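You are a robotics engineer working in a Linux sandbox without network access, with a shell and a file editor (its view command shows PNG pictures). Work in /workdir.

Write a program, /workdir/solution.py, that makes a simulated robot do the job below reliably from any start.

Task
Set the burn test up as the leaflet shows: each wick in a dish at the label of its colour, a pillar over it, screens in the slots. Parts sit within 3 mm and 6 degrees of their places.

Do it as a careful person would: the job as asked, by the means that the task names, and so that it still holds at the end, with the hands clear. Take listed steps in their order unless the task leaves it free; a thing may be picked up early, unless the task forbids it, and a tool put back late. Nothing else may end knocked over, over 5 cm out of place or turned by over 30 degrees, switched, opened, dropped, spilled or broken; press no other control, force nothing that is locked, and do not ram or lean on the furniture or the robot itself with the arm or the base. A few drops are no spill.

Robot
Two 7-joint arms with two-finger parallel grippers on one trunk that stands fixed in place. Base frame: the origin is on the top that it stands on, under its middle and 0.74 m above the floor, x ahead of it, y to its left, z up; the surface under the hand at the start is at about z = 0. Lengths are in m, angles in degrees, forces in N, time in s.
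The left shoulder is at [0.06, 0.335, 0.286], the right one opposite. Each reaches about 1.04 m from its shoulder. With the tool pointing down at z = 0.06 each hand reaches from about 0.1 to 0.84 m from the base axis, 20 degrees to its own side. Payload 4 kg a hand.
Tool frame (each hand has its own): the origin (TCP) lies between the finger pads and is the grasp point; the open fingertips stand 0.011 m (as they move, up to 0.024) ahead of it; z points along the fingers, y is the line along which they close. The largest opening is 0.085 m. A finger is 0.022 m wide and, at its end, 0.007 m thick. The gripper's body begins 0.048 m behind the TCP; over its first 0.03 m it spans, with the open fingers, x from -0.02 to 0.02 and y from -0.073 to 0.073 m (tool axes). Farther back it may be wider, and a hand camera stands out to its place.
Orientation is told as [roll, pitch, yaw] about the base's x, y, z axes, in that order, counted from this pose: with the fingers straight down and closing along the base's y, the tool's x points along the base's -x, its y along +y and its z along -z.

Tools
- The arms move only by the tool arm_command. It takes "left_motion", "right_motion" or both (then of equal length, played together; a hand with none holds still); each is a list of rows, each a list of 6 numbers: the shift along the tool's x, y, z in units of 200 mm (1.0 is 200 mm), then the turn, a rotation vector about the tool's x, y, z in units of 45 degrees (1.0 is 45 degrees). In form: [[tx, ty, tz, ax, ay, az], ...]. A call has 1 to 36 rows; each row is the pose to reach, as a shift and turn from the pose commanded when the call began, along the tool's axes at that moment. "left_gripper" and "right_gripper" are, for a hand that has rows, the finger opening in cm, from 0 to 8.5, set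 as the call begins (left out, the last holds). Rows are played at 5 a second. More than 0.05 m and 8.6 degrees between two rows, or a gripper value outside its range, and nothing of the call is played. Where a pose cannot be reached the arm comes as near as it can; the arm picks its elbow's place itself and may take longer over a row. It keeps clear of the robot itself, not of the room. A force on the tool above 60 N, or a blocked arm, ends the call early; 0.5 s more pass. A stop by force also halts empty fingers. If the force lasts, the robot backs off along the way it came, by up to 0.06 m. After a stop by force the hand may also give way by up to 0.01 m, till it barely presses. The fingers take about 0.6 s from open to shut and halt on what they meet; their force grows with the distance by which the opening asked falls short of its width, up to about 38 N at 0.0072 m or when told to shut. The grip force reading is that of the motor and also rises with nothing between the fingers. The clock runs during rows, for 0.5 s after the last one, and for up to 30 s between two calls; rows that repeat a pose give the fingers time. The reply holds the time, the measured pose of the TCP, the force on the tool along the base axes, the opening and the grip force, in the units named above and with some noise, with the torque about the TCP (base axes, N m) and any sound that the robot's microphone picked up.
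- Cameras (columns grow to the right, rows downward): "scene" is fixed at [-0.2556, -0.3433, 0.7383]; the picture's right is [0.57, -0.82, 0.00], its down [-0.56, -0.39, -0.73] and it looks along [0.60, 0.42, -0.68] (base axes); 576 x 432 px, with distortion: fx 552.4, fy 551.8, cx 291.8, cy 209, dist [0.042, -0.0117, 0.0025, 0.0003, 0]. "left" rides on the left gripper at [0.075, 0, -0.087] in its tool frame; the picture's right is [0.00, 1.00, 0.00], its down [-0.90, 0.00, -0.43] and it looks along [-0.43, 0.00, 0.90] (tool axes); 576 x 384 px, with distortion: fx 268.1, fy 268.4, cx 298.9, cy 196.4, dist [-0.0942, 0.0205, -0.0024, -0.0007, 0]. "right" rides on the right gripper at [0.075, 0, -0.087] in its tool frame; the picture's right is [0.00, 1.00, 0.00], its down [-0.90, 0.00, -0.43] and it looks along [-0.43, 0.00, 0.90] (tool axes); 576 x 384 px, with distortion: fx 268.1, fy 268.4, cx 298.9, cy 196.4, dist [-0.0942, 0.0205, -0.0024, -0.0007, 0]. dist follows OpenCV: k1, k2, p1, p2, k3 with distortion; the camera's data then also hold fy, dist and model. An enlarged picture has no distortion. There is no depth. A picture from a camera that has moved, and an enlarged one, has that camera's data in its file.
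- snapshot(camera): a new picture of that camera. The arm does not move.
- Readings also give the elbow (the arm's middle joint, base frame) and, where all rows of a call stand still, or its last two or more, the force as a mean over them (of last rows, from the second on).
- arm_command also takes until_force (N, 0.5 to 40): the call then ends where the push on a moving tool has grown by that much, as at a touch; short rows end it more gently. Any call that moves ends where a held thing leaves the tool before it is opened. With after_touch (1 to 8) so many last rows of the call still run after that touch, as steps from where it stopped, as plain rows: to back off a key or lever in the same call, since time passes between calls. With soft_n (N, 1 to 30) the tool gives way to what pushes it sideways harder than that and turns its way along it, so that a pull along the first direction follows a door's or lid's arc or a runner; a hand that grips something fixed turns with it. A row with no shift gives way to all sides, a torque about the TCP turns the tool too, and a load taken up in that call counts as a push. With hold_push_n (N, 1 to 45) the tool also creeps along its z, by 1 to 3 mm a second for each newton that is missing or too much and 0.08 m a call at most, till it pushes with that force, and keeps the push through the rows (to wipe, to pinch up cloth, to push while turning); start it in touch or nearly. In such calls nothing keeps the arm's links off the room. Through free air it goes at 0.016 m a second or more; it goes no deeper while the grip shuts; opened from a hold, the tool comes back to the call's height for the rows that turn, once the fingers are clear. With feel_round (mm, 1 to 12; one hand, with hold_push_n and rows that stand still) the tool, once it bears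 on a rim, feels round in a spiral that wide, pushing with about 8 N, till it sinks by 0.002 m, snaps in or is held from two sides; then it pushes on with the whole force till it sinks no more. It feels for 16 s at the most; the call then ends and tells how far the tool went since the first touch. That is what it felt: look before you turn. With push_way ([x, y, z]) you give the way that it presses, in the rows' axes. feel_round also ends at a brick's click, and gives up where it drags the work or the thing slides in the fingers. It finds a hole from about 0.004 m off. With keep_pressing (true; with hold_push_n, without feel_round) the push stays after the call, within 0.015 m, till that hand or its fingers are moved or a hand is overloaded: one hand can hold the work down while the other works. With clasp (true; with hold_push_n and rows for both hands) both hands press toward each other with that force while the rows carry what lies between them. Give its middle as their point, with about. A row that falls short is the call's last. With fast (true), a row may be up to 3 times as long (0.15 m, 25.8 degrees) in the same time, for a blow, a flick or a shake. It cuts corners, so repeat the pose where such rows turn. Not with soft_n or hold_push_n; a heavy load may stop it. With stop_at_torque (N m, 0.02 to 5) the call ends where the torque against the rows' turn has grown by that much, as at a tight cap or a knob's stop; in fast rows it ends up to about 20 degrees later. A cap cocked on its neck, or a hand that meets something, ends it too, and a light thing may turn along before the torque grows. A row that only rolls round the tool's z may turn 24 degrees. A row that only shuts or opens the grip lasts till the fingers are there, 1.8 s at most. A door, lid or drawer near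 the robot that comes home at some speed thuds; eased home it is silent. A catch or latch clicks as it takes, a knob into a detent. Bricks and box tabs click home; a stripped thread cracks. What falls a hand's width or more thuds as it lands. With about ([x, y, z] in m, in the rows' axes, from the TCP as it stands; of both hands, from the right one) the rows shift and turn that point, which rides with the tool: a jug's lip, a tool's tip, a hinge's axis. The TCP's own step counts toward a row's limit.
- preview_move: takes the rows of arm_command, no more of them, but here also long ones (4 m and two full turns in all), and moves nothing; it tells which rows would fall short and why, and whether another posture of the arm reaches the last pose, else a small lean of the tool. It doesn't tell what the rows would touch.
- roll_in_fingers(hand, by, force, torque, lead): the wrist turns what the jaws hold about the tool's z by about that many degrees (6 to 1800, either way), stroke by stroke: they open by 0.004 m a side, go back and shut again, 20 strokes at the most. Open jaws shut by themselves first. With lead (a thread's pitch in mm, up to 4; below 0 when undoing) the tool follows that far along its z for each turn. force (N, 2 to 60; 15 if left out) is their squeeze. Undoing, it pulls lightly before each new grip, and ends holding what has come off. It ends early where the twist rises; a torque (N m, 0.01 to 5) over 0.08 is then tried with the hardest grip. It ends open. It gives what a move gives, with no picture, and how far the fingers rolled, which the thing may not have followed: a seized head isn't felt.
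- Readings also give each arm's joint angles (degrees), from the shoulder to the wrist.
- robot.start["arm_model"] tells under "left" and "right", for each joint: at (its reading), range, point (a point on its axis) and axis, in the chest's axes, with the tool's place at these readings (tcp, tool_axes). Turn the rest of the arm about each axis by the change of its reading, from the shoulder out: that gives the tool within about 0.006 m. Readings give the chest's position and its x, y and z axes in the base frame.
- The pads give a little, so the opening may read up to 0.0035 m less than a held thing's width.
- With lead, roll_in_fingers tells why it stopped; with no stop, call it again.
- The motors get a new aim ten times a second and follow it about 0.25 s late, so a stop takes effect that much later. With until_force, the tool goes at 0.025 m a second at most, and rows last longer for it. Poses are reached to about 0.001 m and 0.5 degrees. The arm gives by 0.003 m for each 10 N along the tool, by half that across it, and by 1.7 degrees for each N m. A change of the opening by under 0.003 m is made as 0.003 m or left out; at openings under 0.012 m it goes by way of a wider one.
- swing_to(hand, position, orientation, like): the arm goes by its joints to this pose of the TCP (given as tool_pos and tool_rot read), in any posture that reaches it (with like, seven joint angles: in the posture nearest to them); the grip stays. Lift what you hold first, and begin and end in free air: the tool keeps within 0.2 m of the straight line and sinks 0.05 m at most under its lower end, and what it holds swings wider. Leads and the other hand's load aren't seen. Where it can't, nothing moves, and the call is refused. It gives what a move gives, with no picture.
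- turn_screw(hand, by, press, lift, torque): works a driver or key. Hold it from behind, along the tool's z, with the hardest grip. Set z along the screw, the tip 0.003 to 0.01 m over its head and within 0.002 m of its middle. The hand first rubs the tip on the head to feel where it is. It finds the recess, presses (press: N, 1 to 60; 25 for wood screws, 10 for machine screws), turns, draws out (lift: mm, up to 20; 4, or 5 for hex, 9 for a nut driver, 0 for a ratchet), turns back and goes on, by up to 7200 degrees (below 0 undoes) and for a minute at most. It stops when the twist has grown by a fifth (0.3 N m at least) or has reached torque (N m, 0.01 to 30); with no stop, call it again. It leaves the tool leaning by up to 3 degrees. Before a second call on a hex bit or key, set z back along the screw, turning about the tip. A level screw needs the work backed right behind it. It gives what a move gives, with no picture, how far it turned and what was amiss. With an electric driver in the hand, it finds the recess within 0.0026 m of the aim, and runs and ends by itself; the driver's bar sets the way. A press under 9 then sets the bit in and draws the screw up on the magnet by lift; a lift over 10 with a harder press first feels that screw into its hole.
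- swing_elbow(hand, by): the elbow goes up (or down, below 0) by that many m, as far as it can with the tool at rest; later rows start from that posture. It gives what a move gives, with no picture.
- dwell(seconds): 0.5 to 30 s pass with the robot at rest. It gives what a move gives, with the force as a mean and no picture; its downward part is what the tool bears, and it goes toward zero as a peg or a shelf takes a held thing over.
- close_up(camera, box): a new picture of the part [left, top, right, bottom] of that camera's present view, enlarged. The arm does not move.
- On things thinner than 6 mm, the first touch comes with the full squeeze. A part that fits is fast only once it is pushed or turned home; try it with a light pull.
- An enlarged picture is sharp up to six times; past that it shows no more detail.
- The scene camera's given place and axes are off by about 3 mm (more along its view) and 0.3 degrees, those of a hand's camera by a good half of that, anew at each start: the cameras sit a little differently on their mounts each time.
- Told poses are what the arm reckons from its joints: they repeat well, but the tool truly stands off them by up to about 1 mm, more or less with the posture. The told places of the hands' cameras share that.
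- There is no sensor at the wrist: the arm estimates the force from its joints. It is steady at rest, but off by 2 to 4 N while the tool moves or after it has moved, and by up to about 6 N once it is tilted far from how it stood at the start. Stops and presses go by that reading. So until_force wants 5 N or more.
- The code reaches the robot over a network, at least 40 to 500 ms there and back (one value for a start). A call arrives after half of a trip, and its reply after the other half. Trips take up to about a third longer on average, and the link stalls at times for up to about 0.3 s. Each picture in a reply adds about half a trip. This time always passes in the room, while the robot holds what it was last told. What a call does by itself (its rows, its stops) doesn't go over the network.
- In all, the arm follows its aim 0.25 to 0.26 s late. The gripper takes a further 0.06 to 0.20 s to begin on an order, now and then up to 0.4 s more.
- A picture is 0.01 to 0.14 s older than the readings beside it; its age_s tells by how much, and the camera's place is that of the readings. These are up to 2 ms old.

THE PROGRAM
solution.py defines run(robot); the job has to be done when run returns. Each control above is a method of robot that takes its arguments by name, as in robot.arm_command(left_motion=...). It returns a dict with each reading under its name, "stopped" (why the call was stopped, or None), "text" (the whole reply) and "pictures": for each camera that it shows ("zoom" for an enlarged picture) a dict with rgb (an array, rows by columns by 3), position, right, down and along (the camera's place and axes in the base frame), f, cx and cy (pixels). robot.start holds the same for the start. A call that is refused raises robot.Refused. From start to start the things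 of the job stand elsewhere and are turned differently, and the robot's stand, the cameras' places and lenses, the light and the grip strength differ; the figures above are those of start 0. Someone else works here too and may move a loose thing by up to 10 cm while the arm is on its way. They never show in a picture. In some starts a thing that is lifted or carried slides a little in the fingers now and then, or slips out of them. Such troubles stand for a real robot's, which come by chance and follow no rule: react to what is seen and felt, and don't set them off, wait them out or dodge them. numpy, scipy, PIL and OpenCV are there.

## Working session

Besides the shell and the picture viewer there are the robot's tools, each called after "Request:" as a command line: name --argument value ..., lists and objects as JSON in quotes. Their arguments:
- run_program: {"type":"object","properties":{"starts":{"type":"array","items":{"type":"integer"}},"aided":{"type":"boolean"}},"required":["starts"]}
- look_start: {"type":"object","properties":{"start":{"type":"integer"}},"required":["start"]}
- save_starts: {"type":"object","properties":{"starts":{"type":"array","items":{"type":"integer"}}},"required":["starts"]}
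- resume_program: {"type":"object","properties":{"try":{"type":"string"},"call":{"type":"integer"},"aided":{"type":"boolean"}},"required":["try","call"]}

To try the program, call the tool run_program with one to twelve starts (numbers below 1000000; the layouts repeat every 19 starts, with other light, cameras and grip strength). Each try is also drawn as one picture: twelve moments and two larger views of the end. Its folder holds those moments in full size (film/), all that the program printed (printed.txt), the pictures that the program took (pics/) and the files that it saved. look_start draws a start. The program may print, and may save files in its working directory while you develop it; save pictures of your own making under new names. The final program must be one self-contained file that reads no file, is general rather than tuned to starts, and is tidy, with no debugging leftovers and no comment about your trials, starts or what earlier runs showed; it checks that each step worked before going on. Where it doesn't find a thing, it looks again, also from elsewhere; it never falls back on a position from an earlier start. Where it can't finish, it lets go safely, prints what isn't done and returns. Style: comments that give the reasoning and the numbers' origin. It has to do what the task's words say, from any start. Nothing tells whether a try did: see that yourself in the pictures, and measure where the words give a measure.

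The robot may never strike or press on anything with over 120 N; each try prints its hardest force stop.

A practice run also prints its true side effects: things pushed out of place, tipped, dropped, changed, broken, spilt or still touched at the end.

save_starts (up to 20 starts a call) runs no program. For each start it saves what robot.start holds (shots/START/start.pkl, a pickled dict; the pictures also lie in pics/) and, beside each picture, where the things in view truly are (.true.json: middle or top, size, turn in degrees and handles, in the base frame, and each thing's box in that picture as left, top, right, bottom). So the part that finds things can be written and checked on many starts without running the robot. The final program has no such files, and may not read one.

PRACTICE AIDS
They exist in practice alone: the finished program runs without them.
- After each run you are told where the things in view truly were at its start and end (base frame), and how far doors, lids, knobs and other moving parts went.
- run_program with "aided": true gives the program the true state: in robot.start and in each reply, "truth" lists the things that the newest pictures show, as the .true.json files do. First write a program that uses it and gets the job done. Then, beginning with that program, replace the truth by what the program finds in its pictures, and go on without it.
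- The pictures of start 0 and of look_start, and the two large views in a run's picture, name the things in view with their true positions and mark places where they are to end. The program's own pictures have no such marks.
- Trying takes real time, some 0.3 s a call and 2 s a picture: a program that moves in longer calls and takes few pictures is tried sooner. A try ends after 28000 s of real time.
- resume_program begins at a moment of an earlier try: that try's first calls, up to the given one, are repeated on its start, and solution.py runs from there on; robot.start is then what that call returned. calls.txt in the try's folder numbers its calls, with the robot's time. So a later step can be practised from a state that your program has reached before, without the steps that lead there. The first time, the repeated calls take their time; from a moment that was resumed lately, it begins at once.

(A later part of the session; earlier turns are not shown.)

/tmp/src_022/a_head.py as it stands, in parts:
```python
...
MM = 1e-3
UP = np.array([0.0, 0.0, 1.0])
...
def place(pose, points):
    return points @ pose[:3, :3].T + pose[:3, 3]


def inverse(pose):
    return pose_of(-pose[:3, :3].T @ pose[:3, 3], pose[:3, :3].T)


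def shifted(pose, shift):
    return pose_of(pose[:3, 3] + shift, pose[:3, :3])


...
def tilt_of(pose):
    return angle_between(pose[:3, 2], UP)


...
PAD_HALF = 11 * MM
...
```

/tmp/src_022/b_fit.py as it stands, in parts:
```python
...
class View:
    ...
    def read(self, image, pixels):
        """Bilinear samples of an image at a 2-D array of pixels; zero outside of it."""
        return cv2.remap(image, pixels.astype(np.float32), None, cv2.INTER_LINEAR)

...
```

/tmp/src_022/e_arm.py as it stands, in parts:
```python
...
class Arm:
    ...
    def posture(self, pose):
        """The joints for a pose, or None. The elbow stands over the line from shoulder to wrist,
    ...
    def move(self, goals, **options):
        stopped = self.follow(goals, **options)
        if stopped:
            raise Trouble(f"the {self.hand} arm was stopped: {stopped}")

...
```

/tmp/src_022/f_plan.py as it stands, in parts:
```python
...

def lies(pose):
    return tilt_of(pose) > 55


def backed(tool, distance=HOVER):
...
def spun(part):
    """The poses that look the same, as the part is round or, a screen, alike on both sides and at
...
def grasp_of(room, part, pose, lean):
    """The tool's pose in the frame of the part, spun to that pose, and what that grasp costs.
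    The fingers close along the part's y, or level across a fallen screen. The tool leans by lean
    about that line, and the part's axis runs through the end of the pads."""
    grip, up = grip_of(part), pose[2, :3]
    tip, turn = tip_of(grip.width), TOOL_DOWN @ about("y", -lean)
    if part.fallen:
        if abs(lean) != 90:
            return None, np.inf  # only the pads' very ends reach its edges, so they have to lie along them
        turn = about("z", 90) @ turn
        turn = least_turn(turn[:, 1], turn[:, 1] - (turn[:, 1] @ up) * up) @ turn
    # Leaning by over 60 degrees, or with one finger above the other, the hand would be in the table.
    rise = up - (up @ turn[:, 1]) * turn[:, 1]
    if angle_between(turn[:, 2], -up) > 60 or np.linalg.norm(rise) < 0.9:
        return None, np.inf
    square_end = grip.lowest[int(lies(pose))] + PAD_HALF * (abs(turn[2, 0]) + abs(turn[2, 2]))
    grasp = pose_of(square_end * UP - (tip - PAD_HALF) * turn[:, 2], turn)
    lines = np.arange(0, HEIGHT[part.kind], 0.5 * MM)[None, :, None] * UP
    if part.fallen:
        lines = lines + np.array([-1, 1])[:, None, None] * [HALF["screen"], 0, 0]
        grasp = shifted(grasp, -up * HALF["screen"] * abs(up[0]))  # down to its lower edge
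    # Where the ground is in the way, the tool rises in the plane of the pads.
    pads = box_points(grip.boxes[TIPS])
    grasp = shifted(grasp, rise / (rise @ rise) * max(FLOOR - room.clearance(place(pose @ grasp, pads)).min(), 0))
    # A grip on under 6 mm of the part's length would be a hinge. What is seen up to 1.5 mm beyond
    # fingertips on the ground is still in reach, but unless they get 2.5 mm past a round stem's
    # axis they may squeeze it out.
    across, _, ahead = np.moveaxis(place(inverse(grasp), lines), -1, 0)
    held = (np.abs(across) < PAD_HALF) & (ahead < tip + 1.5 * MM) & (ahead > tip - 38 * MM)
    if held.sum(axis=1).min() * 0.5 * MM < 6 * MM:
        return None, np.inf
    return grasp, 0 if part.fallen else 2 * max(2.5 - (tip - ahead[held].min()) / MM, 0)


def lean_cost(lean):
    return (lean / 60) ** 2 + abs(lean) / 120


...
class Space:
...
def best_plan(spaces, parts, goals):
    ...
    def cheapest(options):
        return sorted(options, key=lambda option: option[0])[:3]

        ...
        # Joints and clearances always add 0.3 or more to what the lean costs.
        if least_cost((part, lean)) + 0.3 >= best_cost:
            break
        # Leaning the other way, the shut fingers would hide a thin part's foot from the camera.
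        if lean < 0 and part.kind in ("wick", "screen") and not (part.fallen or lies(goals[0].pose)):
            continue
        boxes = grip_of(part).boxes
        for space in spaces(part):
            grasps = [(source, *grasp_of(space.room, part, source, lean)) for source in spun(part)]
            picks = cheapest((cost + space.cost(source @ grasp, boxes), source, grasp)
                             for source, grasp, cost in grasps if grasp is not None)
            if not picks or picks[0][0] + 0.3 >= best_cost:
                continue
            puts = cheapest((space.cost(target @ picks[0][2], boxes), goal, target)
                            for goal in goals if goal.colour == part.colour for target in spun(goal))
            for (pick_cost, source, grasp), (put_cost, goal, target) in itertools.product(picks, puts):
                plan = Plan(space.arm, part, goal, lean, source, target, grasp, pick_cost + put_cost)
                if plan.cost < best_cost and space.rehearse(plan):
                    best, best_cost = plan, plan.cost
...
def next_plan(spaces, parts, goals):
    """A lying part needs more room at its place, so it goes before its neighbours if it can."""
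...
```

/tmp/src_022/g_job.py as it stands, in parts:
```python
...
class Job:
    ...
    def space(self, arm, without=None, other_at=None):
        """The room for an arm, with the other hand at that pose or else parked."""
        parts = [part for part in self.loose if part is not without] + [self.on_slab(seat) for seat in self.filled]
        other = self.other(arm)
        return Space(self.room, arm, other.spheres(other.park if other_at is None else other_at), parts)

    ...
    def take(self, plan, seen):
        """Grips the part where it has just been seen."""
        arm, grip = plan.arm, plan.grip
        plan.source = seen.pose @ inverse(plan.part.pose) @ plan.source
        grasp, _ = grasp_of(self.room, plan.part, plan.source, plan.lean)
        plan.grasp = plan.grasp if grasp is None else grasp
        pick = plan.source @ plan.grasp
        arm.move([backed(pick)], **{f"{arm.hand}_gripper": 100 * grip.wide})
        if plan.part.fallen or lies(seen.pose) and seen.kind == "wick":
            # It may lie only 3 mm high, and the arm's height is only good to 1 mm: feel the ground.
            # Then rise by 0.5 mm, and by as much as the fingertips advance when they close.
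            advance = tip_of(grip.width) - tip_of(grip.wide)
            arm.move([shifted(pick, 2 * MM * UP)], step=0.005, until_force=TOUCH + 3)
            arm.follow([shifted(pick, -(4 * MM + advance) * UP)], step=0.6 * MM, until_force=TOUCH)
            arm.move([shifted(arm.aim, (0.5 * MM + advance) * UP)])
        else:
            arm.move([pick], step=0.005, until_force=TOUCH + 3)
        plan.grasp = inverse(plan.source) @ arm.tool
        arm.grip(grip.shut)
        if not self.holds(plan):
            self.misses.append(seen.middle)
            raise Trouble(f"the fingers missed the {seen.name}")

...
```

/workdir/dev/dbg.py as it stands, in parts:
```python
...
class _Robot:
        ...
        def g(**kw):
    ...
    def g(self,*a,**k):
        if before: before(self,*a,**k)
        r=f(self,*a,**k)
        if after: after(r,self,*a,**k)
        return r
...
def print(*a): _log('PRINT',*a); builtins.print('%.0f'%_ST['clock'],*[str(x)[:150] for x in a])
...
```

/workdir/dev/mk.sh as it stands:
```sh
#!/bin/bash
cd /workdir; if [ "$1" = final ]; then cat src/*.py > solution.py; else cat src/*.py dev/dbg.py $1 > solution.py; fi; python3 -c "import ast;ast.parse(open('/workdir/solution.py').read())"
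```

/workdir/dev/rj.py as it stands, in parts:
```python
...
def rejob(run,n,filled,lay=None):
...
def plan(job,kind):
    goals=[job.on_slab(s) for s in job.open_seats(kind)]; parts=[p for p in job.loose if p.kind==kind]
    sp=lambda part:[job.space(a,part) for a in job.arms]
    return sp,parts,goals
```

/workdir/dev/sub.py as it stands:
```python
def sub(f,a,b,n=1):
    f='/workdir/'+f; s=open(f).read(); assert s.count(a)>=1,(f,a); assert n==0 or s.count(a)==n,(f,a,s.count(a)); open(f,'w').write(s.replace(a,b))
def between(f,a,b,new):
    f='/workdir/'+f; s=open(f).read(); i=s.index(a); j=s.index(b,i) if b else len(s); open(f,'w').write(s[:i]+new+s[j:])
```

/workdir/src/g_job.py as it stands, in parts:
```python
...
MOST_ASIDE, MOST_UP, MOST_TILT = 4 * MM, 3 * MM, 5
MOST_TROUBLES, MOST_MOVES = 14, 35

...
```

```bash
cd /workdir; cat dev/story.py | head -20; grep -v "swing#\|CHECK\|slab v\|INSPECT\|GATHER" runs/023_start50/log.txt | cut -c1-200 | head -70
```

```text
import sys,re
prev=None
for l in open('/workdir/runs/%s/log.txt'%sys.argv[1]):
    if re.search('PRINT|DROP|PLAN|SURVEY',l):
        l=l.rstrip()
        if 'SURVEY' in l:
            ks=sys.argv[2].split(',') if len(sys.argv)>2 else []
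            l=l[:13]+' '+' '.join('%s%s/%s'%(a,re.sub(r'\.0|,','',b),c) for a,b,c in re.findall(r"\('(.*?)', (\[.*?\]), (\d+)\)",l) if any(k in a for k in ks))
        l=re.sub(r' +',' ',l); key=l.split(' ',2)[2] if l[0]==' ' else l.split(' ',1)[1]
        t=float(l.split()[0])
        if len(sys.argv)>3 and not float(sys.argv[3])<=t<=float(sys.argv[4]): continue
        print(l[:150])
 741.3   strays dish [([305.0, 108.0, 25.0], 1), ([302.0, 208.0, 24.0], 2)]
 741.3   strays wick []
 741.3   strays pillar [([294.0, -4.0, 54.0], 96), ([260.0, -190.0, 35.0], 1), ([318.0, -145.0, 34.0], 1)]
 808.5   fit v33 pillar 0.74 moved [-0.9 -1.1 -0.7] 0.3deg err [-2.2 -1.4 -0.8] tilt 95.7/95
 808.5 SURVEY [('pillar', [260.0, -190.0, 35.0], 0), ('pillar', [318.0, -145.0, 35.0], 0), ('pillar', [293.0, -5.0, 53.0], 96), ('screen', [383.0, -144.0, 56.0], 2), ('screen', [448.0, -144.0, 56.0], 
 808.5 PLAN pillar left lean -70 tilt 96 cost 1.2 [292.8  -5.4  53.2] -> [176.4 462.4  19.8] STATION
 821.1    mv#68 l [267.6 -27.8 107.9] e [ 0.   0.1 -0.2] 0.2deg F [2.4 0.6 1.4] gap 85.3 q [ 76  37  -1 102  28  58  43] 
 821.1   fit v34 pillar 0.94 moved [2.6 2.  0.2] 0.7deg err [ 0.4  0.5 -0.6] tilt 95.1/95
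 822.8    mv#70 l [270.  -25.8 108.5] e [-0.5 -0.4 -0.1] 0.1deg F [3.5 0.1 1.9] gap 52.4 q [ 75  36  -1 102  28  57  44] 
 825.7    mv#71 l [286.7 -11.1  62.8] e [ 0.3  0.3 -0.5] 0.1deg F [2.3 0.2 0.8] gap 52.4 q [ 74  41   0 106  30  49  42] 
 827.6    mv#72 l [286.8 -11.4  63.9] e [0.4 0.  0.6] 0.1deg F [2.5 0.7 4.3] gap 37.2 q [ 74  40   0 106  30  49  42] 
 837.4    mv#74 l [183.4 470.1  89.5] e [-0.8 -0.1 -0.3] 0.1deg F [ 1.1 -0.2  1.6] gap 37.2 q [-15  28  43 134 -20  46  30] 
 838.5    mv#75 l [183.3 470.   42.5] e [-0.7  0.1  0.2] 0.3deg F [2.2 0.9 1.2] gap 37.2 q [-21  36  36 136 -28  37  37] 
 841.1    mv#76 l [184.3 469.7  29.1] e [ 0.3 -0.2  1. ] 0.4deg F [ 1.8 -0.6  2.6] gap 37.2 q [-23  38  33 137 -31  35  38] 
 841.1   lower -> -1.3
 842.9    mv#77 l [184.1 469.7  28. ] e [ 0.1 -0.2 -0.1] 0.3deg F [ 0.8 -0.8  0.4] gap 52.4 q [-23  39  33 137 -31  34  38] 
 844.4    mv#78 l [195.9 481.9  75.4] e [-0.2 -0.2  0.4] 0.3deg F [ 0.4 -1.3  0.2] gap 52.4 q [-18  32  40 132 -23  45  31] 
 846.1    mv#79 l [195.9 481.7  75.2] e [-0.2 -0.4  0.2] 0.3deg F [ 0.3 -1.2  0.2] gap 85.3 q [-18  32  40 132 -23  45  31] 
 846.1   fit v35 pillar 0.83 moved [ 1.2  1.  -1.7] 0.5deg err [-0.4  0.4 -0.8] tilt 89.5/90
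 935.0    mv#133 l [277.1 562.7 139. ] e [ 0.2 -0.1 -0.3] 0.2deg F [0.9 1.1 2. ] gap 85.3 q [-46  16   2 124   0  40   3] 
 935.0   fit v66 pillar 0.80 moved [ 0.3 -0.5 -1.1] 0.2deg err [ 0.1  0.4 -0.8] tilt 89.0/90
 935.0 SURVEY [('red wick', [332.0, 33.0, 41.0], 68), ('pillar', [178.0, 463.0, 18.0], 89), ('pillar', [259.0, -189.0, 35.0], 0), ('pillar', [317.0, -144.0, 35.0], 0), ('screen', [448.0, -144.0, 56.0]
 935.0 PRINT Trouble: there is no free way to move a wick
1059.8    mv#187 l [276.6 563.4 138.6] e [-0.3  0.2 -0.7] 0.2deg F [-0.3  0.6  1.5] gap 85.3 q [-47  16   1 124  -1  40   3] 
1059.8   fit v97 pillar 0.81 moved [ 0.  -0.4 -1. ] 0.1deg err [ 0.1  0.5 -0.7] tilt 89.0/90
1059.8 SURVEY [('red wick', [332.0, 32.0, 41.0], 67), ('pillar', [259.0, -190.0, 35.0], 0), ('pillar', [178.0, 464.0, 18.0], 89), ('pillar', [318.0, -145.0, 35.0], 0), ('screen', [383.0, -145.0, 56.0]
1059.8 PRINT Trouble: there is no free way to move a wick
1096.3   strays wick []
1150.0    mv#241 l [276.8 562.7 139.1] e [-0.2 -0.4 -0.3] 0.2deg F [3.  0.4 2. ] gap 85.3 q [-45  16   2 124  -1  40   3] 
1150.0   fit v128 pillar 0.79 moved [ 0.2 -0.1 -1. ] 0.1deg err [ 0.4  0.8 -0.6] tilt 88.8/90
1150.0 SURVEY [('red wick', [332.0, 32.0, 41.0], 67), ('pillar', [178.0, 464.0, 18.0], 89), ('pillar', [318.0, -145.0, 35.0], 0), ('pillar', [260.0, -190.0, 35.0], 0), ('screen', [383.0, -144.0, 55.0]
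1150.0 PRINT Trouble: there is no free way to move a wick
1269.2    mv#295 l [276.7 563.2 139.6] e [0.1 0.  0.4] 0.3deg F [ 0.2 -0.7  2.8] gap 85.3 q [-47  16   1 124   0  40   3] 
1269.2   fit v159 pillar 0.80 moved [ 0.2 -0.2 -1. ] 0.1deg err [ 0.1  0.8 -0.8] tilt 89.0/90
1269.2 SURVEY [('red wick', [113.0, 717.0, 28.0], 33), ('pillar', [178.0, 464.0, 18.0], 89), ('pillar', [259.0, -189.0, 35.0], 0), ('pillar', [317.0, -144.0, 35.0], 0), ('screen', [448.0, -144.0, 56.0
1269.2 PLAN red wick left lean 20 tilt 33 cost 0.6 [113.1 716.9  27.9] -> [309.1   8.4  53. ] 
1270.9    mv#297 l [276.3 562.7 160.3] e [-0.3 -0.5  0.3] 0.3deg F [ 0.1 -0.5  1. ] gap 85.3 q [-47  14   1 122   0  44   3] 
1276.2    mv#299 l [142.7 707.6 107.8] e [-0.  -0.2 -0.4] 0.2deg F [2.2 0.6 3. ] gap 85.3 q [-63  31   3 110  21  47 -65] 
1276.2   fit v160 red wick 0.12 moved [ 0.5  1.2 -0.4] 0.5deg err [-220.4  685.2  -12.5] tilt 33.0/69
1276.2   fit v160 red wick 0.11 moved [-2.  -0.1  0.1] 0.1deg err [-222.4  685.   -12.4] tilt 33.1/69
1276.2 PRINT Trouble: the red wick is not where it was
1321.2   strays wick []
1378.4    mv#353 l [277.4 562.6 138.9] e [-0.1  0.1 -0.4] 0.1deg F [0.4 0.  1.5] gap 85.3 q [-46  16   1 124  -1  40   3] 
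1378.4   fit v191 pillar 0.80 moved [ 0.1 -0.2 -1. ] 0.4deg err [ 0.3  0.6 -0.7] tilt 88.9/90
1378.4 SURVEY [('red wick', [332.0, 32.0, 41.0], 68), ('pillar', [259.0, -190.0, 35.0], 0), ('pillar', [178.0, 464.0, 18.0], 89), ('pillar', [318.0, -145.0, 35.0], 0), ('screen', [383.0, -144.0, 55.0]
1378.4 PRINT Trouble: there is no free way to move a wick
1414.6   strays wick []
1467.1    mv#407 l [276.7 563.2 139. ] e [-0.3  0.1 -0.3] 0.2deg F [1.  1.2 2.6] gap 85.3 q [-47  16   1 124   0  40   2] 
1467.1   fit v222 pillar 0.80 moved [ 0.3 -0.  -1. ] 0.1deg err [ 0.4  0.9 -0.7] tilt 88.9/90
1467.1 SURVEY [('red wick', [332.0, 32.0, 41.0], 67), ('pillar', [178.0, 464.0, 18.0], 89), ('pillar', [260.0, -190.0, 35.0], 0), ('pillar', [318.0, -145.0, 35.0], 0), ('screen', [383.0, -144.0, 56.0]
1467.1 PRINT Trouble: there is no free way to move a wick
1586.8    mv#461 l [276.9 562.6 139.6] e [-0.4  0.1  0.3] 0.2deg F [-0.3 -2.   1.3] gap 85.3 q [-47  16   0 124   0  40   2] 
1586.8   fit v253 pillar 0.80 moved [ 0.2 -0.2 -0.9] 0.3deg err [ 0.2  0.5 -0.6] tilt 88.9/90
1586.8 SURVEY [('red wick', [123.0, 709.0, 48.0], 30), ('pillar', [178.0, 464.0, 18.0], 89), ('pillar', [259.0, -189.0, 35.0], 0), ('pillar', [317.0, -144.0, 35.0], 0), ('screen', [448.0, -144.0, 56.0
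1586.8 PLAN red wick left lean 20 tilt 30 cost 0.6 [123.3 708.8  47.9] -> [309.1   8.4  53. ] 
1588.5    mv#463 l [277.1 562.1 160.3] e [-0.2 -0.4  0.3] 0.2deg F [ 0.9 -0.6  2.1] gap 85.3 q [-47  13   0 122   0  44   2] 
1593.7    mv#465 l [144.4 696.5 130.4] e [ 0. -0. -0.] 0.3deg F [0.8 0.  1.7] gap 85.3 q [-65  24   4 115  15  43 -66] 
1593.7   fit v254 red wick 0.04 moved [ 0.3  1.5 -0.1] 0.3deg err [-210.4  677.2    7.7] tilt 30.1/69
1593.7   fit v254 red wick 0.03 moved [ 0.7 -1.6  0.1] 1.2deg err [-209.6  675.6    7.9] tilt 30.1/69
1593.7 PRINT Trouble: the red wick is not where it was
1596.1    mv#467 l [144.5 696.  320. ] e [ 0.1 -0.5  0. ] 0.2deg F [ 1.3 -0.4  2.1] gap 85.3 q [-65  10   3  95  12  77 -58] 
1597.7    mv#468 r [ 359.9 -299.3  360.3] e [-0.1  0.7  0.3] 0.2deg F [1.6 0.2 0.4] gap 85.3 q [25 -2 19 99  1 83 -6] 
1597.7 PRINT Not done: red wick, pillar, pillar, pillar, screen, screen
```

```bash
cd /workdir; grep -v "swing#\|CHECK\|slab v\|INSPECT\|GATHER" runs/024_start43/log.txt | cut -c1-200 | head -110
```

```text
 639.5 SURVEY [('red wick', [238.0, 417.0, 43.0], 0), ('green wick', [311.0, 164.0, 58.0], 0), ('blue wick', [380.0, 289.0, 11.0], 89), ('pillar', [240.0, -126.0, 35.0], 0), ('pillar', [275.0, -229.0,
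 639.5 PLAN blue wick right lean -100 tilt 89 cost 3.2 [380.2 289.3  11.2] -> [390.2  27.8   7.3] STATION
 656.4    mv#62 r [382.5 279.   84.8] e [ 0.6 -0.1  0.1] 0.3deg F [0.6 2.6 0. ] gap 85.1 q [58 58 -3 56 -6 59 43] 
 656.4   fit v30 blue wick 0.67 moved [-0.4  1.9  0.1] 0.2deg err [0.8 0.2 1.3] tilt 88.9/89
 658.5    mv#64 r [382.2 280.9  84.9] e [ 0.7 -0.   0.2] 0.3deg F [-0.1  1.9  0.4] gap 18.4 q [58 58 -3 55 -6 59 43] 
 661.4    mv#65 r [380.  290.   38.2] e [ 0.1 -0.4  0.5] 0.3deg F [-0.8  1.4  1.6] gap 18.4 q [58 62 -3 55 -5 55 43] 
 664.2    mv#66 r [380.1 290.1  35.1] e [ 0.2 -0.3  3.3] 0.2deg F [-1.3 -0.7  6.1] gap 17.9 q [58 62 -3 55 -5 55 43] 
 665.2    mv#67 r [380.1 290.1  35.1] e [ 0.2 -0.3  2.9] 0.2deg F [-1.3 -0.7  6.1] gap 17.9 q [58 62 -3 55 -5 55 43] 
 667.2    mv#68 r [380.4 291.8  36.7] e [0.5 1.4 4.5] 0.2deg F [-1.1  1.5  6.4] gap 0.0 q [58 62 -3 55 -5 55 43] 
 669.7    mv#69 r [380.4 291.8  37.1] e [0.5 1.4 4.9] 0.1deg F [-1.   1.3  0.7] gap 17.9 q [58 62 -3 55 -5 55 43] 
 671.4    mv#70 r [381.5 280.5  81.3] e [-0.  -0.4  0.1] 0.1deg F [-0.8  1.6 -1.6] gap 17.9 q [58 58 -3 56 -5 58 43] 
 673.6    mv#71 r [381.8 280.5  81.6] e [ 0.3 -0.4  0.4] 0.1deg F [-0.8  1.6 -1.4] gap 85.1 q [58 58 -3 56 -5 58 43] 
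 673.6 PRINT Trouble: the fingers missed the blue wick
 762.2 SURVEY [('red wick', [238.0, 416.0, 43.0], 0), ('green wick', [311.0, 164.0, 58.0], 0), ('blue wick', [385.0, 290.0, 11.0], 89), ('pillar', [240.0, -127.0, 35.0], 0), ('pillar', [275.0, -229.0,
 762.2 PLAN blue wick right lean -100 tilt 89 cost 3.2 [385.3 290.5  11.2] -> [376.2  25.8   7.3] STATION
 780.3    mv#119 r [388.1 280.4  84.9] e [-0.2 -0.2  0.1] 0.2deg F [-0.3  1.2  0.1] gap 85.1 q [57 59 -3 53 -7 61 51] 
 780.3   fit v55 blue wick 0.70 moved [-0.8  2.1  0.2] 0.1deg err [0.5 0.6 0.4] tilt 88.9/89
 782.5    mv#121 r [387.5 282.3  85. ] e [ 0.  -0.3  0.3] 0.2deg F [-0.5  0.5 -0.3] gap 17.9 q [57 59 -3 52 -7 62 51] 
 785.3    mv#122 r [384.7 291.7  37.6] e [-0.1 -0.1 -0.1] 0.2deg F [-0.1  0.6  1.5] gap 17.9 q [58 64 -3 52 -6 58 51] 
 788.1    mv#123 r [385.3 291.9  35.1] e [0.5 0.1 3.3] 0.2deg F [-0.9 -1.7  5.9] gap 17.9 q [58 64 -3 52 -6 58 51] 
 789.1    mv#124 r [385.3 291.9  35.1] e [0.5 0.1 2.9] 0.2deg F [-0.8 -1.6  6. ] gap 17.9 q [58 64 -3 52 -6 58 51] 
 791.2    mv#125 r [386.4 293.1  37. ] e [1.6 1.3 4.8] 0.3deg F [ 0.7 -0.1  6.4] gap 0.0 q [58 64 -3 52 -6 57 51] 
 793.5    mv#126 r [386.3 293.1  37.3] e [1.5 1.3 5.1] 0.3deg F [0.  0.1 0.5] gap 17.9 q [58 64 -3 52 -6 57 51] 
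 795.1    mv#127 r [387.5 282.1  80.7] e [ 0.  -0.5 -0.5] 0.3deg F [-0.3  1.6  0.1] gap 17.9 q [57 59 -3 53 -6 60 51] 
 797.2    mv#128 r [387.2 282.3  81.2] e [-0.3 -0.3 -0. ] 0.2deg F [0.1 1.3 0.1] gap 85.1 q [57 59 -4 52 -6 61 51] 
 797.2 PRINT Trouble: the fingers missed the blue wick
 841.1   strays wick []
 884.0 SURVEY [('red wick', [238.0, 416.0, 43.0], 0), ('blue wick', [391.0, 293.0, 12.0], 88), ('pillar', [275.0, -229.0, 35.0], 0), ('pillar', [240.0, -126.0, 35.0], 0), ('pillar', [299.0, -170.0, 35
 884.0 PLAN blue wick left lean 50 tilt 88 cost 3.1 [390.8 292.7  12. ] -> [211.9 147.   53. ] 
 893.8    mv#178 l [377.8 333.4  75.2] e [-0.1 -0.4 -0. ] 0.2deg F [1.  1.1 0.1] gap 85.1 q [-60  42 -34 130 -33  28 135] 
 893.8   fit v83 blue wick 0.74 moved [0.6 0.9 0.2] 0.1deg err [ 1.4 -0.5  1.1] tilt 87.7/89
 896.0    mv#180 l [378.4 334.7  75.6] e [-0.2  0.1  0.3] 0.3deg F [1.1 0.5 0.1] gap 17.7 q [-60  42 -34 130 -33  28 135] 
 898.8    mv#181 l [388.2 305.2  37.4] e [ 0.5 -0.2 -0.3] 0.3deg F [0.1 0.6 0.5] gap 17.7 q [-56  50 -37 131 -35  16 136] 
 901.5    mv#182 l [387.9 306.2  35.1] e [0.2 0.8 3.3] 0.3deg F [0.4 1.5 1.8] gap 17.7 q [-56  51 -37 131 -35  16 136] TOUCH
 902.5    mv#183 l [388.  306.2  35.1] e [ 0.1  0.  -0.4] 0.0deg F [0.3 1.2 1.3] gap 17.7 q [-56  51 -37 131 -35  16 136] 
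 904.7    mv#184 l [388.  306.3  35.3] e [ 0.1  0.1 -0.2] 0.1deg F [0.8 0.7 1.6] gap 2.3 q [-56  51 -37 131 -35  16 136] 
 914.0    mv#186 l [226.6 128.6 151.9] e [-0.1 -0.5 -0.5] 0.2deg F [ 0.9  2.1 -1.5] gap 2.3 q [ 44  45 -10  95   4  91  -6] 
 914.0   fit v84 blue wick 0.57 moved [-0.4 -0.2  0.4] 1.4deg err [ 1.  -2.7 -0.5] tilt 1.3/3 HELD
 918.0    mv#188 l [225.5 130.1  87.1] e [-0.5 -0.1 -1. ] 0.2deg F [0.5 1.6 0.7] gap 2.3 q [45 51 -8 97  4 82 -6] 
 918.0   fit v85 blue wick 0.64 moved [-1.7  1.7 -1.4] 6.7deg err [-0.5 -0.6 -1.9] tilt 6.8/3 HELD
 919.6    mv#190 l [225.7 130.1  91.3] e [-0.8  0.2 -1. ] 0.3deg F [0.3 0.8 0.8] gap 2.1 q [ 45  45  -9 102   5  75  -6] 
 920.5   STOPPED stopped in row 2 (left hand): the held thing left the tool; the commanded pose is now the measured one
 920.5    mv#191 l [226.1 129.3  89.6] e [-0.4 -0.6 19.3] 0.2deg F [-0.2  1.3  0.5] gap 0.0 q [ 45  46  -9 102   5  75  -6] stopped in row 2 (left hand): the held thing left the tool; the commanded po
 920.5   lower -> 18.3
 921.5    mv#192 l [225.8 129.8  97.8] e [-0.3  0.5  0.5] 0.0deg F [0.8 0.9 0.3] gap 0.0 q [ 45  45  -9 102   5  76  -6] 
 921.5   fit v86 blue wick 0.26 moved [ 1.  -1.2 -2.2] 3.0deg err [ 15.4 -30.7  38.5] tilt 2.9/72 HELD
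 924.1    mv#194 l [225.8 129.8  97.4] e [-0.3  0.5  0.1] 0.0deg F [0.8 0.8 0.3] gap 17.9 q [ 45  45  -9 102   5  76  -6] 
 925.7    mv#195 l [246.5 102.9 134.4] e [-0.5 -0.2  0. ] 0.0deg F [ 0.6  1.3 -0.6] gap 17.9 q [45 44 -9 94  4 85 -6] 
 928.0    mv#196 l [246.4 103.3 134. ] e [-0.6  0.2 -0.4] 0.0deg F [ 0.7  1.2 -0.5] gap 84.9 q [45 44 -9 94  4 85 -6] 
 928.0 PRINT Trouble: the blue wick is not in the fingers as it was
1010.6 SURVEY [('red wick', [238.0, 416.0, 43.0], 0), ('blue wick', [168.0, 788.0, 18.0], 49), ('pillar', [299.0, -170.0, 35.0], 0), ('pillar', [240.0, -127.0, 35.0], 0), ('pillar', [275.0, -229.0, 35
1010.6 PLAN red wick left lean 20 tilt 0 cost 0.8 [237.8 415.9  43. ] -> [409.2 180.   53. ] 
1018.4    mv#246 l [256.5 426.9 126. ] e [ 0.   0.2 -0.3] 0.4deg F [ 1.1  1.  -0.4] gap 84.9 q [-27  21   1 125  -2  54  -1] 
1018.4   fit v114 red wick 0.91 moved [ 0.1 -0.1 -0.4] 0.6deg err [ 0.9 -0.2 -0.4] tilt 0.6/0
1020.5    mv#248 l [257.  427.  125.6] e [-0.2 -0.2 -0.1] 0.2deg F [ 1.1  1.5 -1.2] gap 17.7 q [-27  22   1 125  -1  54  -1] 
1023.8    mv#249 l [241.9 418.6  78.9] e [-0.2  0.3 -0. ] 0.2deg F [ 0.8  0.6 -0.9] gap 17.7 q [-27  27   1 131  -2  43  -1] 
1025.6    mv#250 l [242.  418.5  78.8] e [-0.1  0.2 -0.1] 0.2deg F [ 0.6  0.4 -0.9] gap 2.3 q [-27  27   1 131  -2  43  -1] 
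1028.4   STOPPED stopped in row 11 (left hand): the held thing left the tool; the commanded pose is now the measured one
1028.4    mv#251 l [369.9 318.6 130.7] e [-43.5 140.2   0.4] 21.6deg F [ 1.4  0.  -1.4] gap 0.0 q [ -6  30 -10 108   4  63  -7] stopped in row 11 (left hand): the held thing left the tool; the command
1030.7    mv#252 l [370.3 318.4 130.7] e [ 0.4 -0.2  0. ] 0.1deg F [ 1.6  0.1 -1.5] gap 17.9 q [ -6  30 -10 108   4  62  -7] 
1032.3    mv#253 l [386.8 318.9 177.7] e [-0.3 -0.1  0. ] 0.1deg F [ 0.8 -0.2 -1.3] gap 17.9 q [ -6  27 -11 102   3  72  -6] 
1034.5    mv#254 l [387.  318.7 177.6] e [-0.1 -0.3 -0.1] 0.1deg F [ 0.5 -0.1 -1. ] gap 85.1 q [ -6  27 -11 102   3  72  -6] 
1034.5 PRINT Trouble: the left arm was stopped: stopped in row 11 (left hand): the held thing left the tool; the commanded pose is now the measured one
1075.5   strays wick []
1119.6 SURVEY [('red wick', [334.0, 361.0, 43.0], 0), ('pillar', [275.0, -229.0, 35.0], 0), ('pillar', [240.0, -127.0, 35.0], 0), ('pillar', [299.0, -170.0, 35.0], 0), ('screen', [365.0, -168.0, 55.0]
1119.6 PLAN red wick left lean 10 tilt 0 cost 0.4 [334.3 360.9  43. ] -> [409.2 180.   53. ] 
1127.0    mv#304 l [344.9 361.  127.4] e [-0.3  0.1 -0.4] 0.3deg F [ 0.7  0.5 -1.9] gap 85.1 q [ -5  20   1 122   1  48   5] 
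1127.0   fit v142 red wick 0.93 moved [-0.2  0.5 -0.3] 0.6deg err [ 1.1 -0.6 -0.3] tilt 0.6/0
1129.1    mv#306 l [345.7 361.6 127.1] e [-0.3 -0.  -0.3] 0.1deg F [ 1.   0.5 -1.5] gap 17.9 q [ -5  21   1 121   1  49   5] 
1131.9    mv#307 l [336.8 361.7  78.2] e [ 0.   0.2 -0. ] 0.2deg F [ 1.7  0.5 -1.5] gap 17.9 q [ -5  27   1 126   1  38   6] 
1133.8    mv#308 l [336.6 361.7  77.9] e [-0.2  0.2 -0.3] 0.1deg F [ 1.9  0.7 -1.6] gap 2.3 q [ -5  27   1 126   1  38   6] 
1137.7    mv#309 l [411.  179.1 129.6] e [-0.3 -0.1  0. ] 0.2deg F [ 2.   1.7 -1.4] gap 2.3 q [ 18  30  -7 104   4  56  -6] 
1137.7   fit v143 red wick 0.88 moved [-0.2  0.1 -0.4] 0.1deg err [ 0.3 -0.6 -1. ] tilt 0.3/1 HELD
1139.8    mv#311 l [411.2 180.2 109.4] e [-0.3  0.6 -0.5] 0.3deg F [ 1.4  0.6 -1.8] gap 2.3 q [ 18  32  -7 105   4  53  -6] 
1139.8   fit v144 red wick 0.89 moved [-0.1  0.  -0.4] 0.3deg err [ 0.4 -1.1 -1.4] tilt 0.2/1 HELD
1141.6    mv#313 l [411.4 180.1 109.8] e [-0.1  0.7 -0.5] 0.2deg F [ 1.3  0.6 -1.9] gap 2.3 q [ 18  32  -7 105   4  53  -6] 
1145.6    mv#314 l [411.4 179.2  87.9] e [-0.1 -0.2  0.2] 0.2deg F [-0.5  1.3 -2.1] gap 2.3 q [ 18  34  -7 106   4  50  -7] 
1145.6   lower -> -1.4
1147.4    mv#315 l [411.3 179.2  87.8] e [-0.2 -0.2  0.1] 0.2deg F [-0.4  1.3 -2.4] gap 17.9 q [ 18  34  -7 106   4  50  -7] 
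1149.1    mv#316 l [419.  176.2 137.1] e [-0.4 -0.2  0.1] 0.2deg F [ 1.8  1.  -0.8] gap 17.9 q [ 18  30  -7 102   4  58  -6] 
1151.5    mv#317 l [419.2 176.6 136.6] e [-0.2  0.2 -0.4] 0.3deg F [ 2.   1.3 -0.7] gap 85.1 q [ 18  30  -7 102   4  58  -6] 
1152.6    mv#318 l [419.5 176.6 160.4] e [0.1 0.2 0.4] 0.3deg F [ 2.1  0.3 -1.4] gap 85.1 q [ 18  28  -7 100   3  62  -6] 
1170.7 PRINT Trouble: a blue wick is not in sight
1261.3 SURVEY [('blue wick', [198.0, 175.0, 40.0], 71), ('pillar', [240.0, -126.0, 35.0], 0), ('pillar', [275.0, -229.0, 35.0], 0), ('pillar', [299.0, -170.0, 35.0], 0), ('screen', [364.0, -169.0, 56.
1261.3 PRINT Trouble: there is no free way to move a wick
1348.5 SURVEY [('blue wick', [198.0, 176.0, 40.0], 71), ('pillar', [240.0, -126.0, 35.0], 0), ('pillar', [275.0, -229.0, 35.0], 0), ('pillar', [299.0, -170.0, 35.0], 0), ('screen', [365.0, -169.0, 56.
1348.5 PRINT Trouble: there is no free way to move a wick
1354.2    mv#430 l [330.  166.9 320.4] e [-0.3  0.1  0.4] 0.2deg F [ 0.1  0.9 -1.3] gap 85.1 q [ 30   1  -1 103   0  76  49] 
1355.2    mv#431 r [ 360.  -300.2  360.1] e [ 0.  -0.2  0.1] 0.1deg F [-1.8  1.3  0.1] gap 85.1 q [27 -2 20 99  1 83 -6] 
1355.2 PRINT Not done: blue wick, pillar, pillar, pillar, screen, screen
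```

```bash
cd /workdir; cat > /tmp/e.py <<'EOF'
exec(open('/workdir/dev/sub.py').read())
sub('src/f_plan.py','''def lies(pose):
    return tilt_of(pose) > 55
''','''def lies(pose):
    """Whether a part lies flat. A wick that has toppled in its dish leans on the rim at 70 degrees."""
    return tilt_of(pose) > 80
''')
sub('src/f_plan.py','''        if abs(lean) != 90:
            return None, np.inf  # only the pads' very ends reach its edges, so they have to lie along them
''','')
sub('src/f_plan.py','''spun to that pose, and what that grasp costs.''','''spun to that pose, or None.''')
sub('src/f_plan.py','''< 0.9:
        return None, np.inf''','''< 0.9:
        return None''')
between('src/f_plan.py','''    # A grip on under 6 mm''','''def lean_cost''','''    # A grip on under 6 mm of the part's length would be a hinge. What is seen up to 1.5 mm beyond
    # fingertips on the ground is still in reach. But pads that get less than 2.5 mm past the middle
    # of a stem or an edge only hold it if their ends lie along it.
    across, _, ahead = np.moveaxis(place(inverse(grasp), lines), -1, 0)
    held = (np.abs(across) < PAD_HALF) & (ahead < tip + 1.5 * MM) & (ahead > tip - 38 * MM)
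    firm = held.sum(axis=1).min() * 0.5 * MM >= 6 * MM and (abs(lean) == 90 or tip - ahead[held].min() > 2.5 * MM)
    return grasp if firm else None


''')
sub('src/f_plan.py','''            grasps = [(source, *grasp_of(space.room, part, source, lean)) for source in spun(part)]
            picks = cheapest((cost + space.cost(source @ grasp, boxes), source, grasp)
                             for source, grasp, cost in grasps if grasp is not None)''','''            grasps = [(source, grasp_of(space.room, part, source, lean)) for source in spun(part)]
            picks = cheapest((space.cost(source @ grasp, boxes), source, grasp) for source, grasp in grasps if grasp is not None)''')
sub('src/g_job.py','grasp, _ = grasp_of(','grasp = grasp_of(')
sub('src/g_job.py','''            arm.move([shifted(arm.aim, (0.5 * MM + advance) * UP)])''','''            arm.move([shifted(pick, (arm.tool[2, 3] - pick[2, 3] + 0.5 * MM + advance) * UP)])''')
EOF
python3 /tmp/e.py; grep -n "def lean_cost" -B12 -A3 src/f_plan.py; cat > /tmp/t5.py <<'EOF'
exec(open('/workdir/dev/rj.py').read())
np.set_printoptions(suppress=True,precision=0,linewidth=200)
def show_plan(pl):
    if not pl: print('  none'); return
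    print('  ',pl.part.name,pl.arm.hand,'lean',pl.lean,'cost %.1f'%pl.cost,pl.part.middle*1e3,'->',pl.goal.middle*1e3,'tilt %.0f'%tilt_of(pl.target),pl.arm.posture(pl.source@pl.grasp),pl.arm.posture(pl.target@pl.grasp))
for run,n,filled in eval(sys.argv[1]):
    job=None; job=rejob(run,n,filled); job.V=job.sweeps=None; t=time.time()
    job.loose=[p for p in job.loose if p.kind!='wick' or tilt_of(p.pose)>5]
    sp,parts,goals=plan(job,'wick'); print(run,[(p.name,p.middle*1e3,round(tilt_of(p.pose))) for p in parts],[g.name for g in goals])
    show_plan(next_plan(sp,parts,goals)); print('  %.0fs'%(time.time()-t),flush=True)
EOF
grep -n "^LAB" dev/tv.py; ls runs/023_start50 runs/024_start43 | tr '\n' ' '; python3 /tmp/t5.py "[('023_start50',2,[0,1,2,4,5]),('024_start43',7,[0,1,2,3,4]),('024_start43',1,[0,1,2,4])]"
```

```text
114-    # Where the ground is in the way, the tool rises in the plane of the pads.
115-    pads = box_points(grip.boxes[TIPS])
116-    grasp = shifted(grasp, rise / (rise @ rise) * max(FLOOR - room.clearance(place(pose @ grasp, pads)).min(), 0))
117-    # A grip on under 6 mm of the part's length would be a hinge. What is seen up to 1.5 mm beyond
118-    # fingertips on the ground is still in reach. But pads that get less than 2.5 mm past the middle
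119-    # of a stem or an edge only hold it if their ends lie along it.
120-    across, _, ahead = np.moveaxis(place(inverse(grasp), lines), -1, 0)
121-    held = (np.abs(across) < PAD_HALF) & (ahead < tip + 1.5 * MM) & (ahead > tip - 38 * MM)
122-    firm = held.sum(axis=1).min() * 0.5 * MM >= 6 * MM and (abs(lean) == 90 or tip - ahead[held].min() > 2.5 * MM)
123-    return grasp if firm else None
124-
125-
126:def lean_cost(lean):
127-    return (lean / 60) ** 2 + abs(lean) / 120
128-
129-
20:LAB=('red','green','blue')
runs/023_start50: calls.txt film film.png log.txt looks.pkl pics printed.txt solution.py state1.pkl state2.pkl state3.pkl state4.pkl state5.pkl state6.pkl state7.pkl state8.pkl  runs/024_start43: calls.txt film film.png log.txt looks.pkl pics printed.txt solution.py state1.pkl state2.pkl state3.pkl state4.pkl state5.pkl state6.pkl state7.pkl 023_start50 [('red wick', array([332.,  33.,  41.]), 68)] ['red wick']
   red wick left lean 50 cost 1.8 [332.  33.  41.] -> [309.   8.  53.] tilt 0 [ 33.  43.   0.  98. -17.  57. 110.] [ 23.  51.   0.  96. -41.  72. -27.]
  0s
024_start43 [('blue wick', array([198., 176.,  41.]), 71)] ['blue wick']
   blue wick right lean 60 cost 2.4 [198. 176.  41.] -> [212. 147.  53.] tilt 0 [  76.   58.   -0.   60.   -0.   79. -125.] [ 38.  53.   0. 112. -80.  62. -18.]
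  0s
024_start43 [('blue wick', array([380., 289.,  11.]), 89)] ['red wick', 'blue wick']
   blue wick left lean -90 cost 1.4 [380. 289.  11.] -> [298. 360.  16.] tilt 97 [   8.   32.   -0.  129.    3.   19. -111.] [-11.  34.   0. 128.  -5.  34.  59.]
  4s
```

```bash
cd /workdir; (python3 dev/tplan.py "range(0,19,2)" > /tmp/q0.txt 2>&1 &  python3 dev/tplan.py "range(1,19,2)" > /tmp/q1.txt 2>&1; wait); diff <(cat /tmp/p0.txt /tmp/p1.txt | sed 's/ [0-9]*s$//') <(cat /tmp/q0.txt /tmp/q1.txt | sed 's/ [0-9]*s$//') | cut -c1-260;  dev/mk.sh; sed -i 's/^MOST_TROUBLES, MOST_MOVES = 14, 35/MOST_TROUBLES, MOST_MOVES = 7, 35/' solution.py
```

```text
4c4
< 6 STAGE left -100 c1.7 [ 0.29  0.41  0.02  0.7  -0.7  -0.13] | [ 55.  78.  -0.  37. -52.  66. 103.][ 48.  55.  -0.  93. -74.  51. -42.] | wL> 50 c3.0 h60
---
> 6 STAGE left -90 c0.8 [ 0.29  0.41  0.02  0.7  -0.7  -0.13] | [ 55.  78.  -0.  37. -52.  66. 103.][ 48.  55.  -0.  93. -74.  51. -42.] | wL> 50 c3.0 h60
17c17
< 13 [-78.  62. -35.  86.   9.  69. 136.][-14.  56.   0. 108. -35.  73. -10.] | wL< 60 c4.4 h60 | STAGE left 100 c2.3 [ 0.44 -0.18  0.01 -0.99  0.   -0.13] | [  70.   56.    0.   86.   60.   41. -118.][-16.  58.   0. 100. -46.  75. -18.] | wL< 60 c2.9 h130
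---
> 13 [-78.  62. -35.  86.   9.  69. 136.][-14.  56.   0. 108. -35.  73. -10.] | wL< 60 c4.4 h60 | STAGE left 120 c1.3 [ 0.13 -0.23  0.01 -0.7  -0.7  -0.13] | STAGE right -130 c2.8 [ 0.17  0.51  0.01  0.    0.99 -0.13] | [-108.   63.  -53.  115.   32.   61.  12
```

Request:
resume_program --try "018_start50" --call 358 --aided true

```text
start 50: the program ran to its end; ended at 1522 s after 418 calls; force stops 0; side effects: none; picture: runs/025_start50/film.png
truly, at the start (base frame, m): burn test slab middle [0.313, 0.108, 0.012], turned 92.0 degrees; drip dish middle [0.214, 0.344, 0.019], turned -172.0 degrees; red test wick middle [0.262, 0.485, 0.005], turned 1.0 degrees; test pillar middle [0.089, -0.098, 0.026], turned -116.0 degrees; drip dish middle [0.338, 0.322, 0.019], turned -86.0 degrees; green test wick middle [0.333, 0.407, 0.043], turned -86.0 degrees; test pillar middle [0.26, -0.19, 0.035], turned -90.0 degrees; drip dish middle [0.416, 0.355, 0.019], turned 85.0 degrees; blue test wick middle [0.399, 0.445, 0.043], turned 89.0 degrees; test pillar middle [0.318, -0.145, 0.035], turned -90.0 degrees; draught screen middle [0.384, -0.145, 0.057], turned -90.0 degrees; draught screen middle [0.449, -0.145, 0.057], turned -90.0 degrees; burn test leaflet middle [0.615, 0.184, 0.133], turned -87.0 degrees; screen board middle [0.35, -0.145, 0.014], turned -90.0 degrees; green t-shirt middle [0.344, -0.393, 0.036], its own corners (two of the hem, then the upper outer ends) [[0.264, -0.39, 0.003], [0.34, -0.371, 0.002], [0.362, -0.493, 0.001], [0.285, -0.322, 0.003]], the middle of its top edge [0.438, -0.446, 0.002], 18% lying open; dish board middle [0.336, 0.362, 0.005], turned -86.0 degrees
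truly, at the end (base frame, m): burn test slab middle [0.313, 0.108, 0.012], turned 92.0 degrees; drip dish middle [0.306, 0.108, 0.025], turned -98.0 degrees; red test wick middle [0.309, 0.008, 0.053], turned -47.0 degrees; test pillar middle [0.305, 0.108, 0.048], turned -61.0 degrees; drip dish middle [0.302, 0.208, 0.025], turned -85.0 degrees; green test wick middle [0.305, 0.108, 0.053], turned -148.0 degrees; test pillar middle [0.302, 0.207, 0.048], turned 3.0 degrees; drip dish middle [0.31, 0.008, 0.025], turned 27.0 degrees; blue test wick middle [0.302, 0.208, 0.053], turned 57.0 degrees; test pillar middle [0.309, 0.007, 0.048], turned -118.0 degrees; draught screen middle [0.308, 0.157, 0.057], turned -178.0 degrees; draught screen middle [0.312, 0.058, 0.057], turned -178.0 degrees; green t-shirt middle [0.344, -0.393, 0.036], its own corners (two of the hem, then the upper outer ends) [[0.264, -0.39, 0.003], [0.34, -0.371, 0.002], [0.362, -0.493, 0.001], [0.285, -0.322, 0.003]], the middle of its top edge [0.438, -0.446, 0.002], 18% lying open; screen board middle [0.35, -0.145, 0.014], turned -90.0 degrees; burn test leaflet middle [0.615, 0.184, 0.133], turned -87.0 degrees; dish board middle [0.336, 0.362, 0.005], turned -86.0 degrees
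806 Trouble: the dish is not where it was
904 Trouble: the dish is not where it was
1522 The burn test is set up.
```

Request:
resume_program --try "018_start43" --call 242 --aided true

```text
start 43: the program ran to its end; ended at 1397 s after 445 calls; force stops 1, the hardest at 60 N; side effects: none; picture: runs/026_start43/film.png
truly, at the start (base frame, m): burn test slab middle [0.309, 0.172, 0.012], turned -170.0 degrees; drip dish middle [0.224, 0.339, 0.019], turned 157.0 degrees; red test wick middle [0.237, 0.417, 0.043], turned -118.0 degrees; test pillar middle [0.24, -0.127, 0.035], turned -89.0 degrees; drip dish middle [0.367, 0.302, 0.019], turned 74.0 degrees; green test wick middle [0.4, 0.41, 0.043], turned -35.0 degrees; test pillar middle [0.275, -0.229, 0.035], turned -56.0 degrees; drip dish middle [0.449, 0.301, 0.019], turned -177.0 degrees; blue test wick middle [0.463, 0.386, 0.043], turned 16.0 degrees; test pillar middle [0.299, -0.17, 0.035], turned -89.0 degrees; draught screen middle [0.364, -0.169, 0.057], turned -89.0 degrees; draught screen middle [0.429, -0.167, 0.057], turned -89.0 degrees; burn test leaflet middle [0.631, 0.065, 0.133], turned -90.0 degrees; green t-shirt middle [0.344, -0.393, 0.036], its own corners (two of the hem, then the upper outer ends) [[0.264, -0.39, 0.003], [0.339, -0.371, 0.002], [0.362, -0.493, 0.001], [0.284, -0.322, 0.003]], the middle of its top edge [0.437, -0.447, 0.002], 18% lying open; screen board middle [0.331, -0.17, 0.014], turned -89.0 degrees; dish board middle [0.343, 0.364, 0.005], turned -95.0 degrees
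truly, at the end (base frame, m): burn test slab middle [0.309, 0.172, 0.012], turned -170.0 degrees; drip dish middle [0.31, 0.164, 0.025], turned 152.0 degrees; red test wick middle [0.409, 0.18, 0.053], turned -171.0 degrees; test pillar middle [0.24, -0.127, 0.035], turned -89.0 degrees; drip dish middle [0.211, 0.148, 0.025], turned 129.0 degrees; green test wick middle [0.311, 0.164, 0.053], turned -87.0 degrees; test pillar middle [0.275, -0.229, 0.035], turned -56.0 degrees; drip dish middle [0.409, 0.181, 0.025], turned 152.0 degrees; blue test wick middle [0.358, 0.291, 0.01], turned -8.0 degrees; test pillar middle [0.299, -0.17, 0.035], turned -89.0 degrees; draught screen middle [0.364, -0.169, 0.057], turned -89.0 degrees; draught screen middle [0.429, -0.167, 0.057], turned -89.0 degrees; matchbox middle [0.162, 0.768, 0.008], turned -87.0 degrees; birthday candle pack middle [0.086, 0.768, 0.009], turned -87.0 degrees; green t-shirt middle [0.344, -0.393, 0.036], its own corners (two of the hem, then the upper outer ends) [[0.264, -0.39, 0.003], [0.339, -0.371, 0.002], [0.362, -0.493, 0.001], [0.284, -0.322, 0.003]], the middle of its top edge [0.437, -0.447, 0.002], 18% lying open; yellow tea towel middle [0.332, 0.643, 0.021], its own corners [[0.427, 0.724, 0.001], [0.379, 0.636, 0.001], [0.384, 0.552, 0.001], [0.159, 0.699, 0.001]], 24% lying open
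truly, parts that move: green mailer right inner wall turns from 90 (shut) to 0 (open) degrees: 0 at the start, 0 to 0 on the way, 0 at the end
668 Trouble: the left arm was stopped: stopped in row 6 (left hand): the held thing left the tool; the commanded pose is now the measured one
786 Trouble: the fingers missed the blue wick
905 Trouble: the fingers missed the blue wick
1002 Trouble: the blue wick is not where it was
1120 Trouble: the fingers missed the blue wick
1244 Trouble: the fingers missed the blue wick
1392 Trouble: the blue wick is not where it was
1397 Not done: blue wick, pillar, pillar, pillar, screen, screen
```

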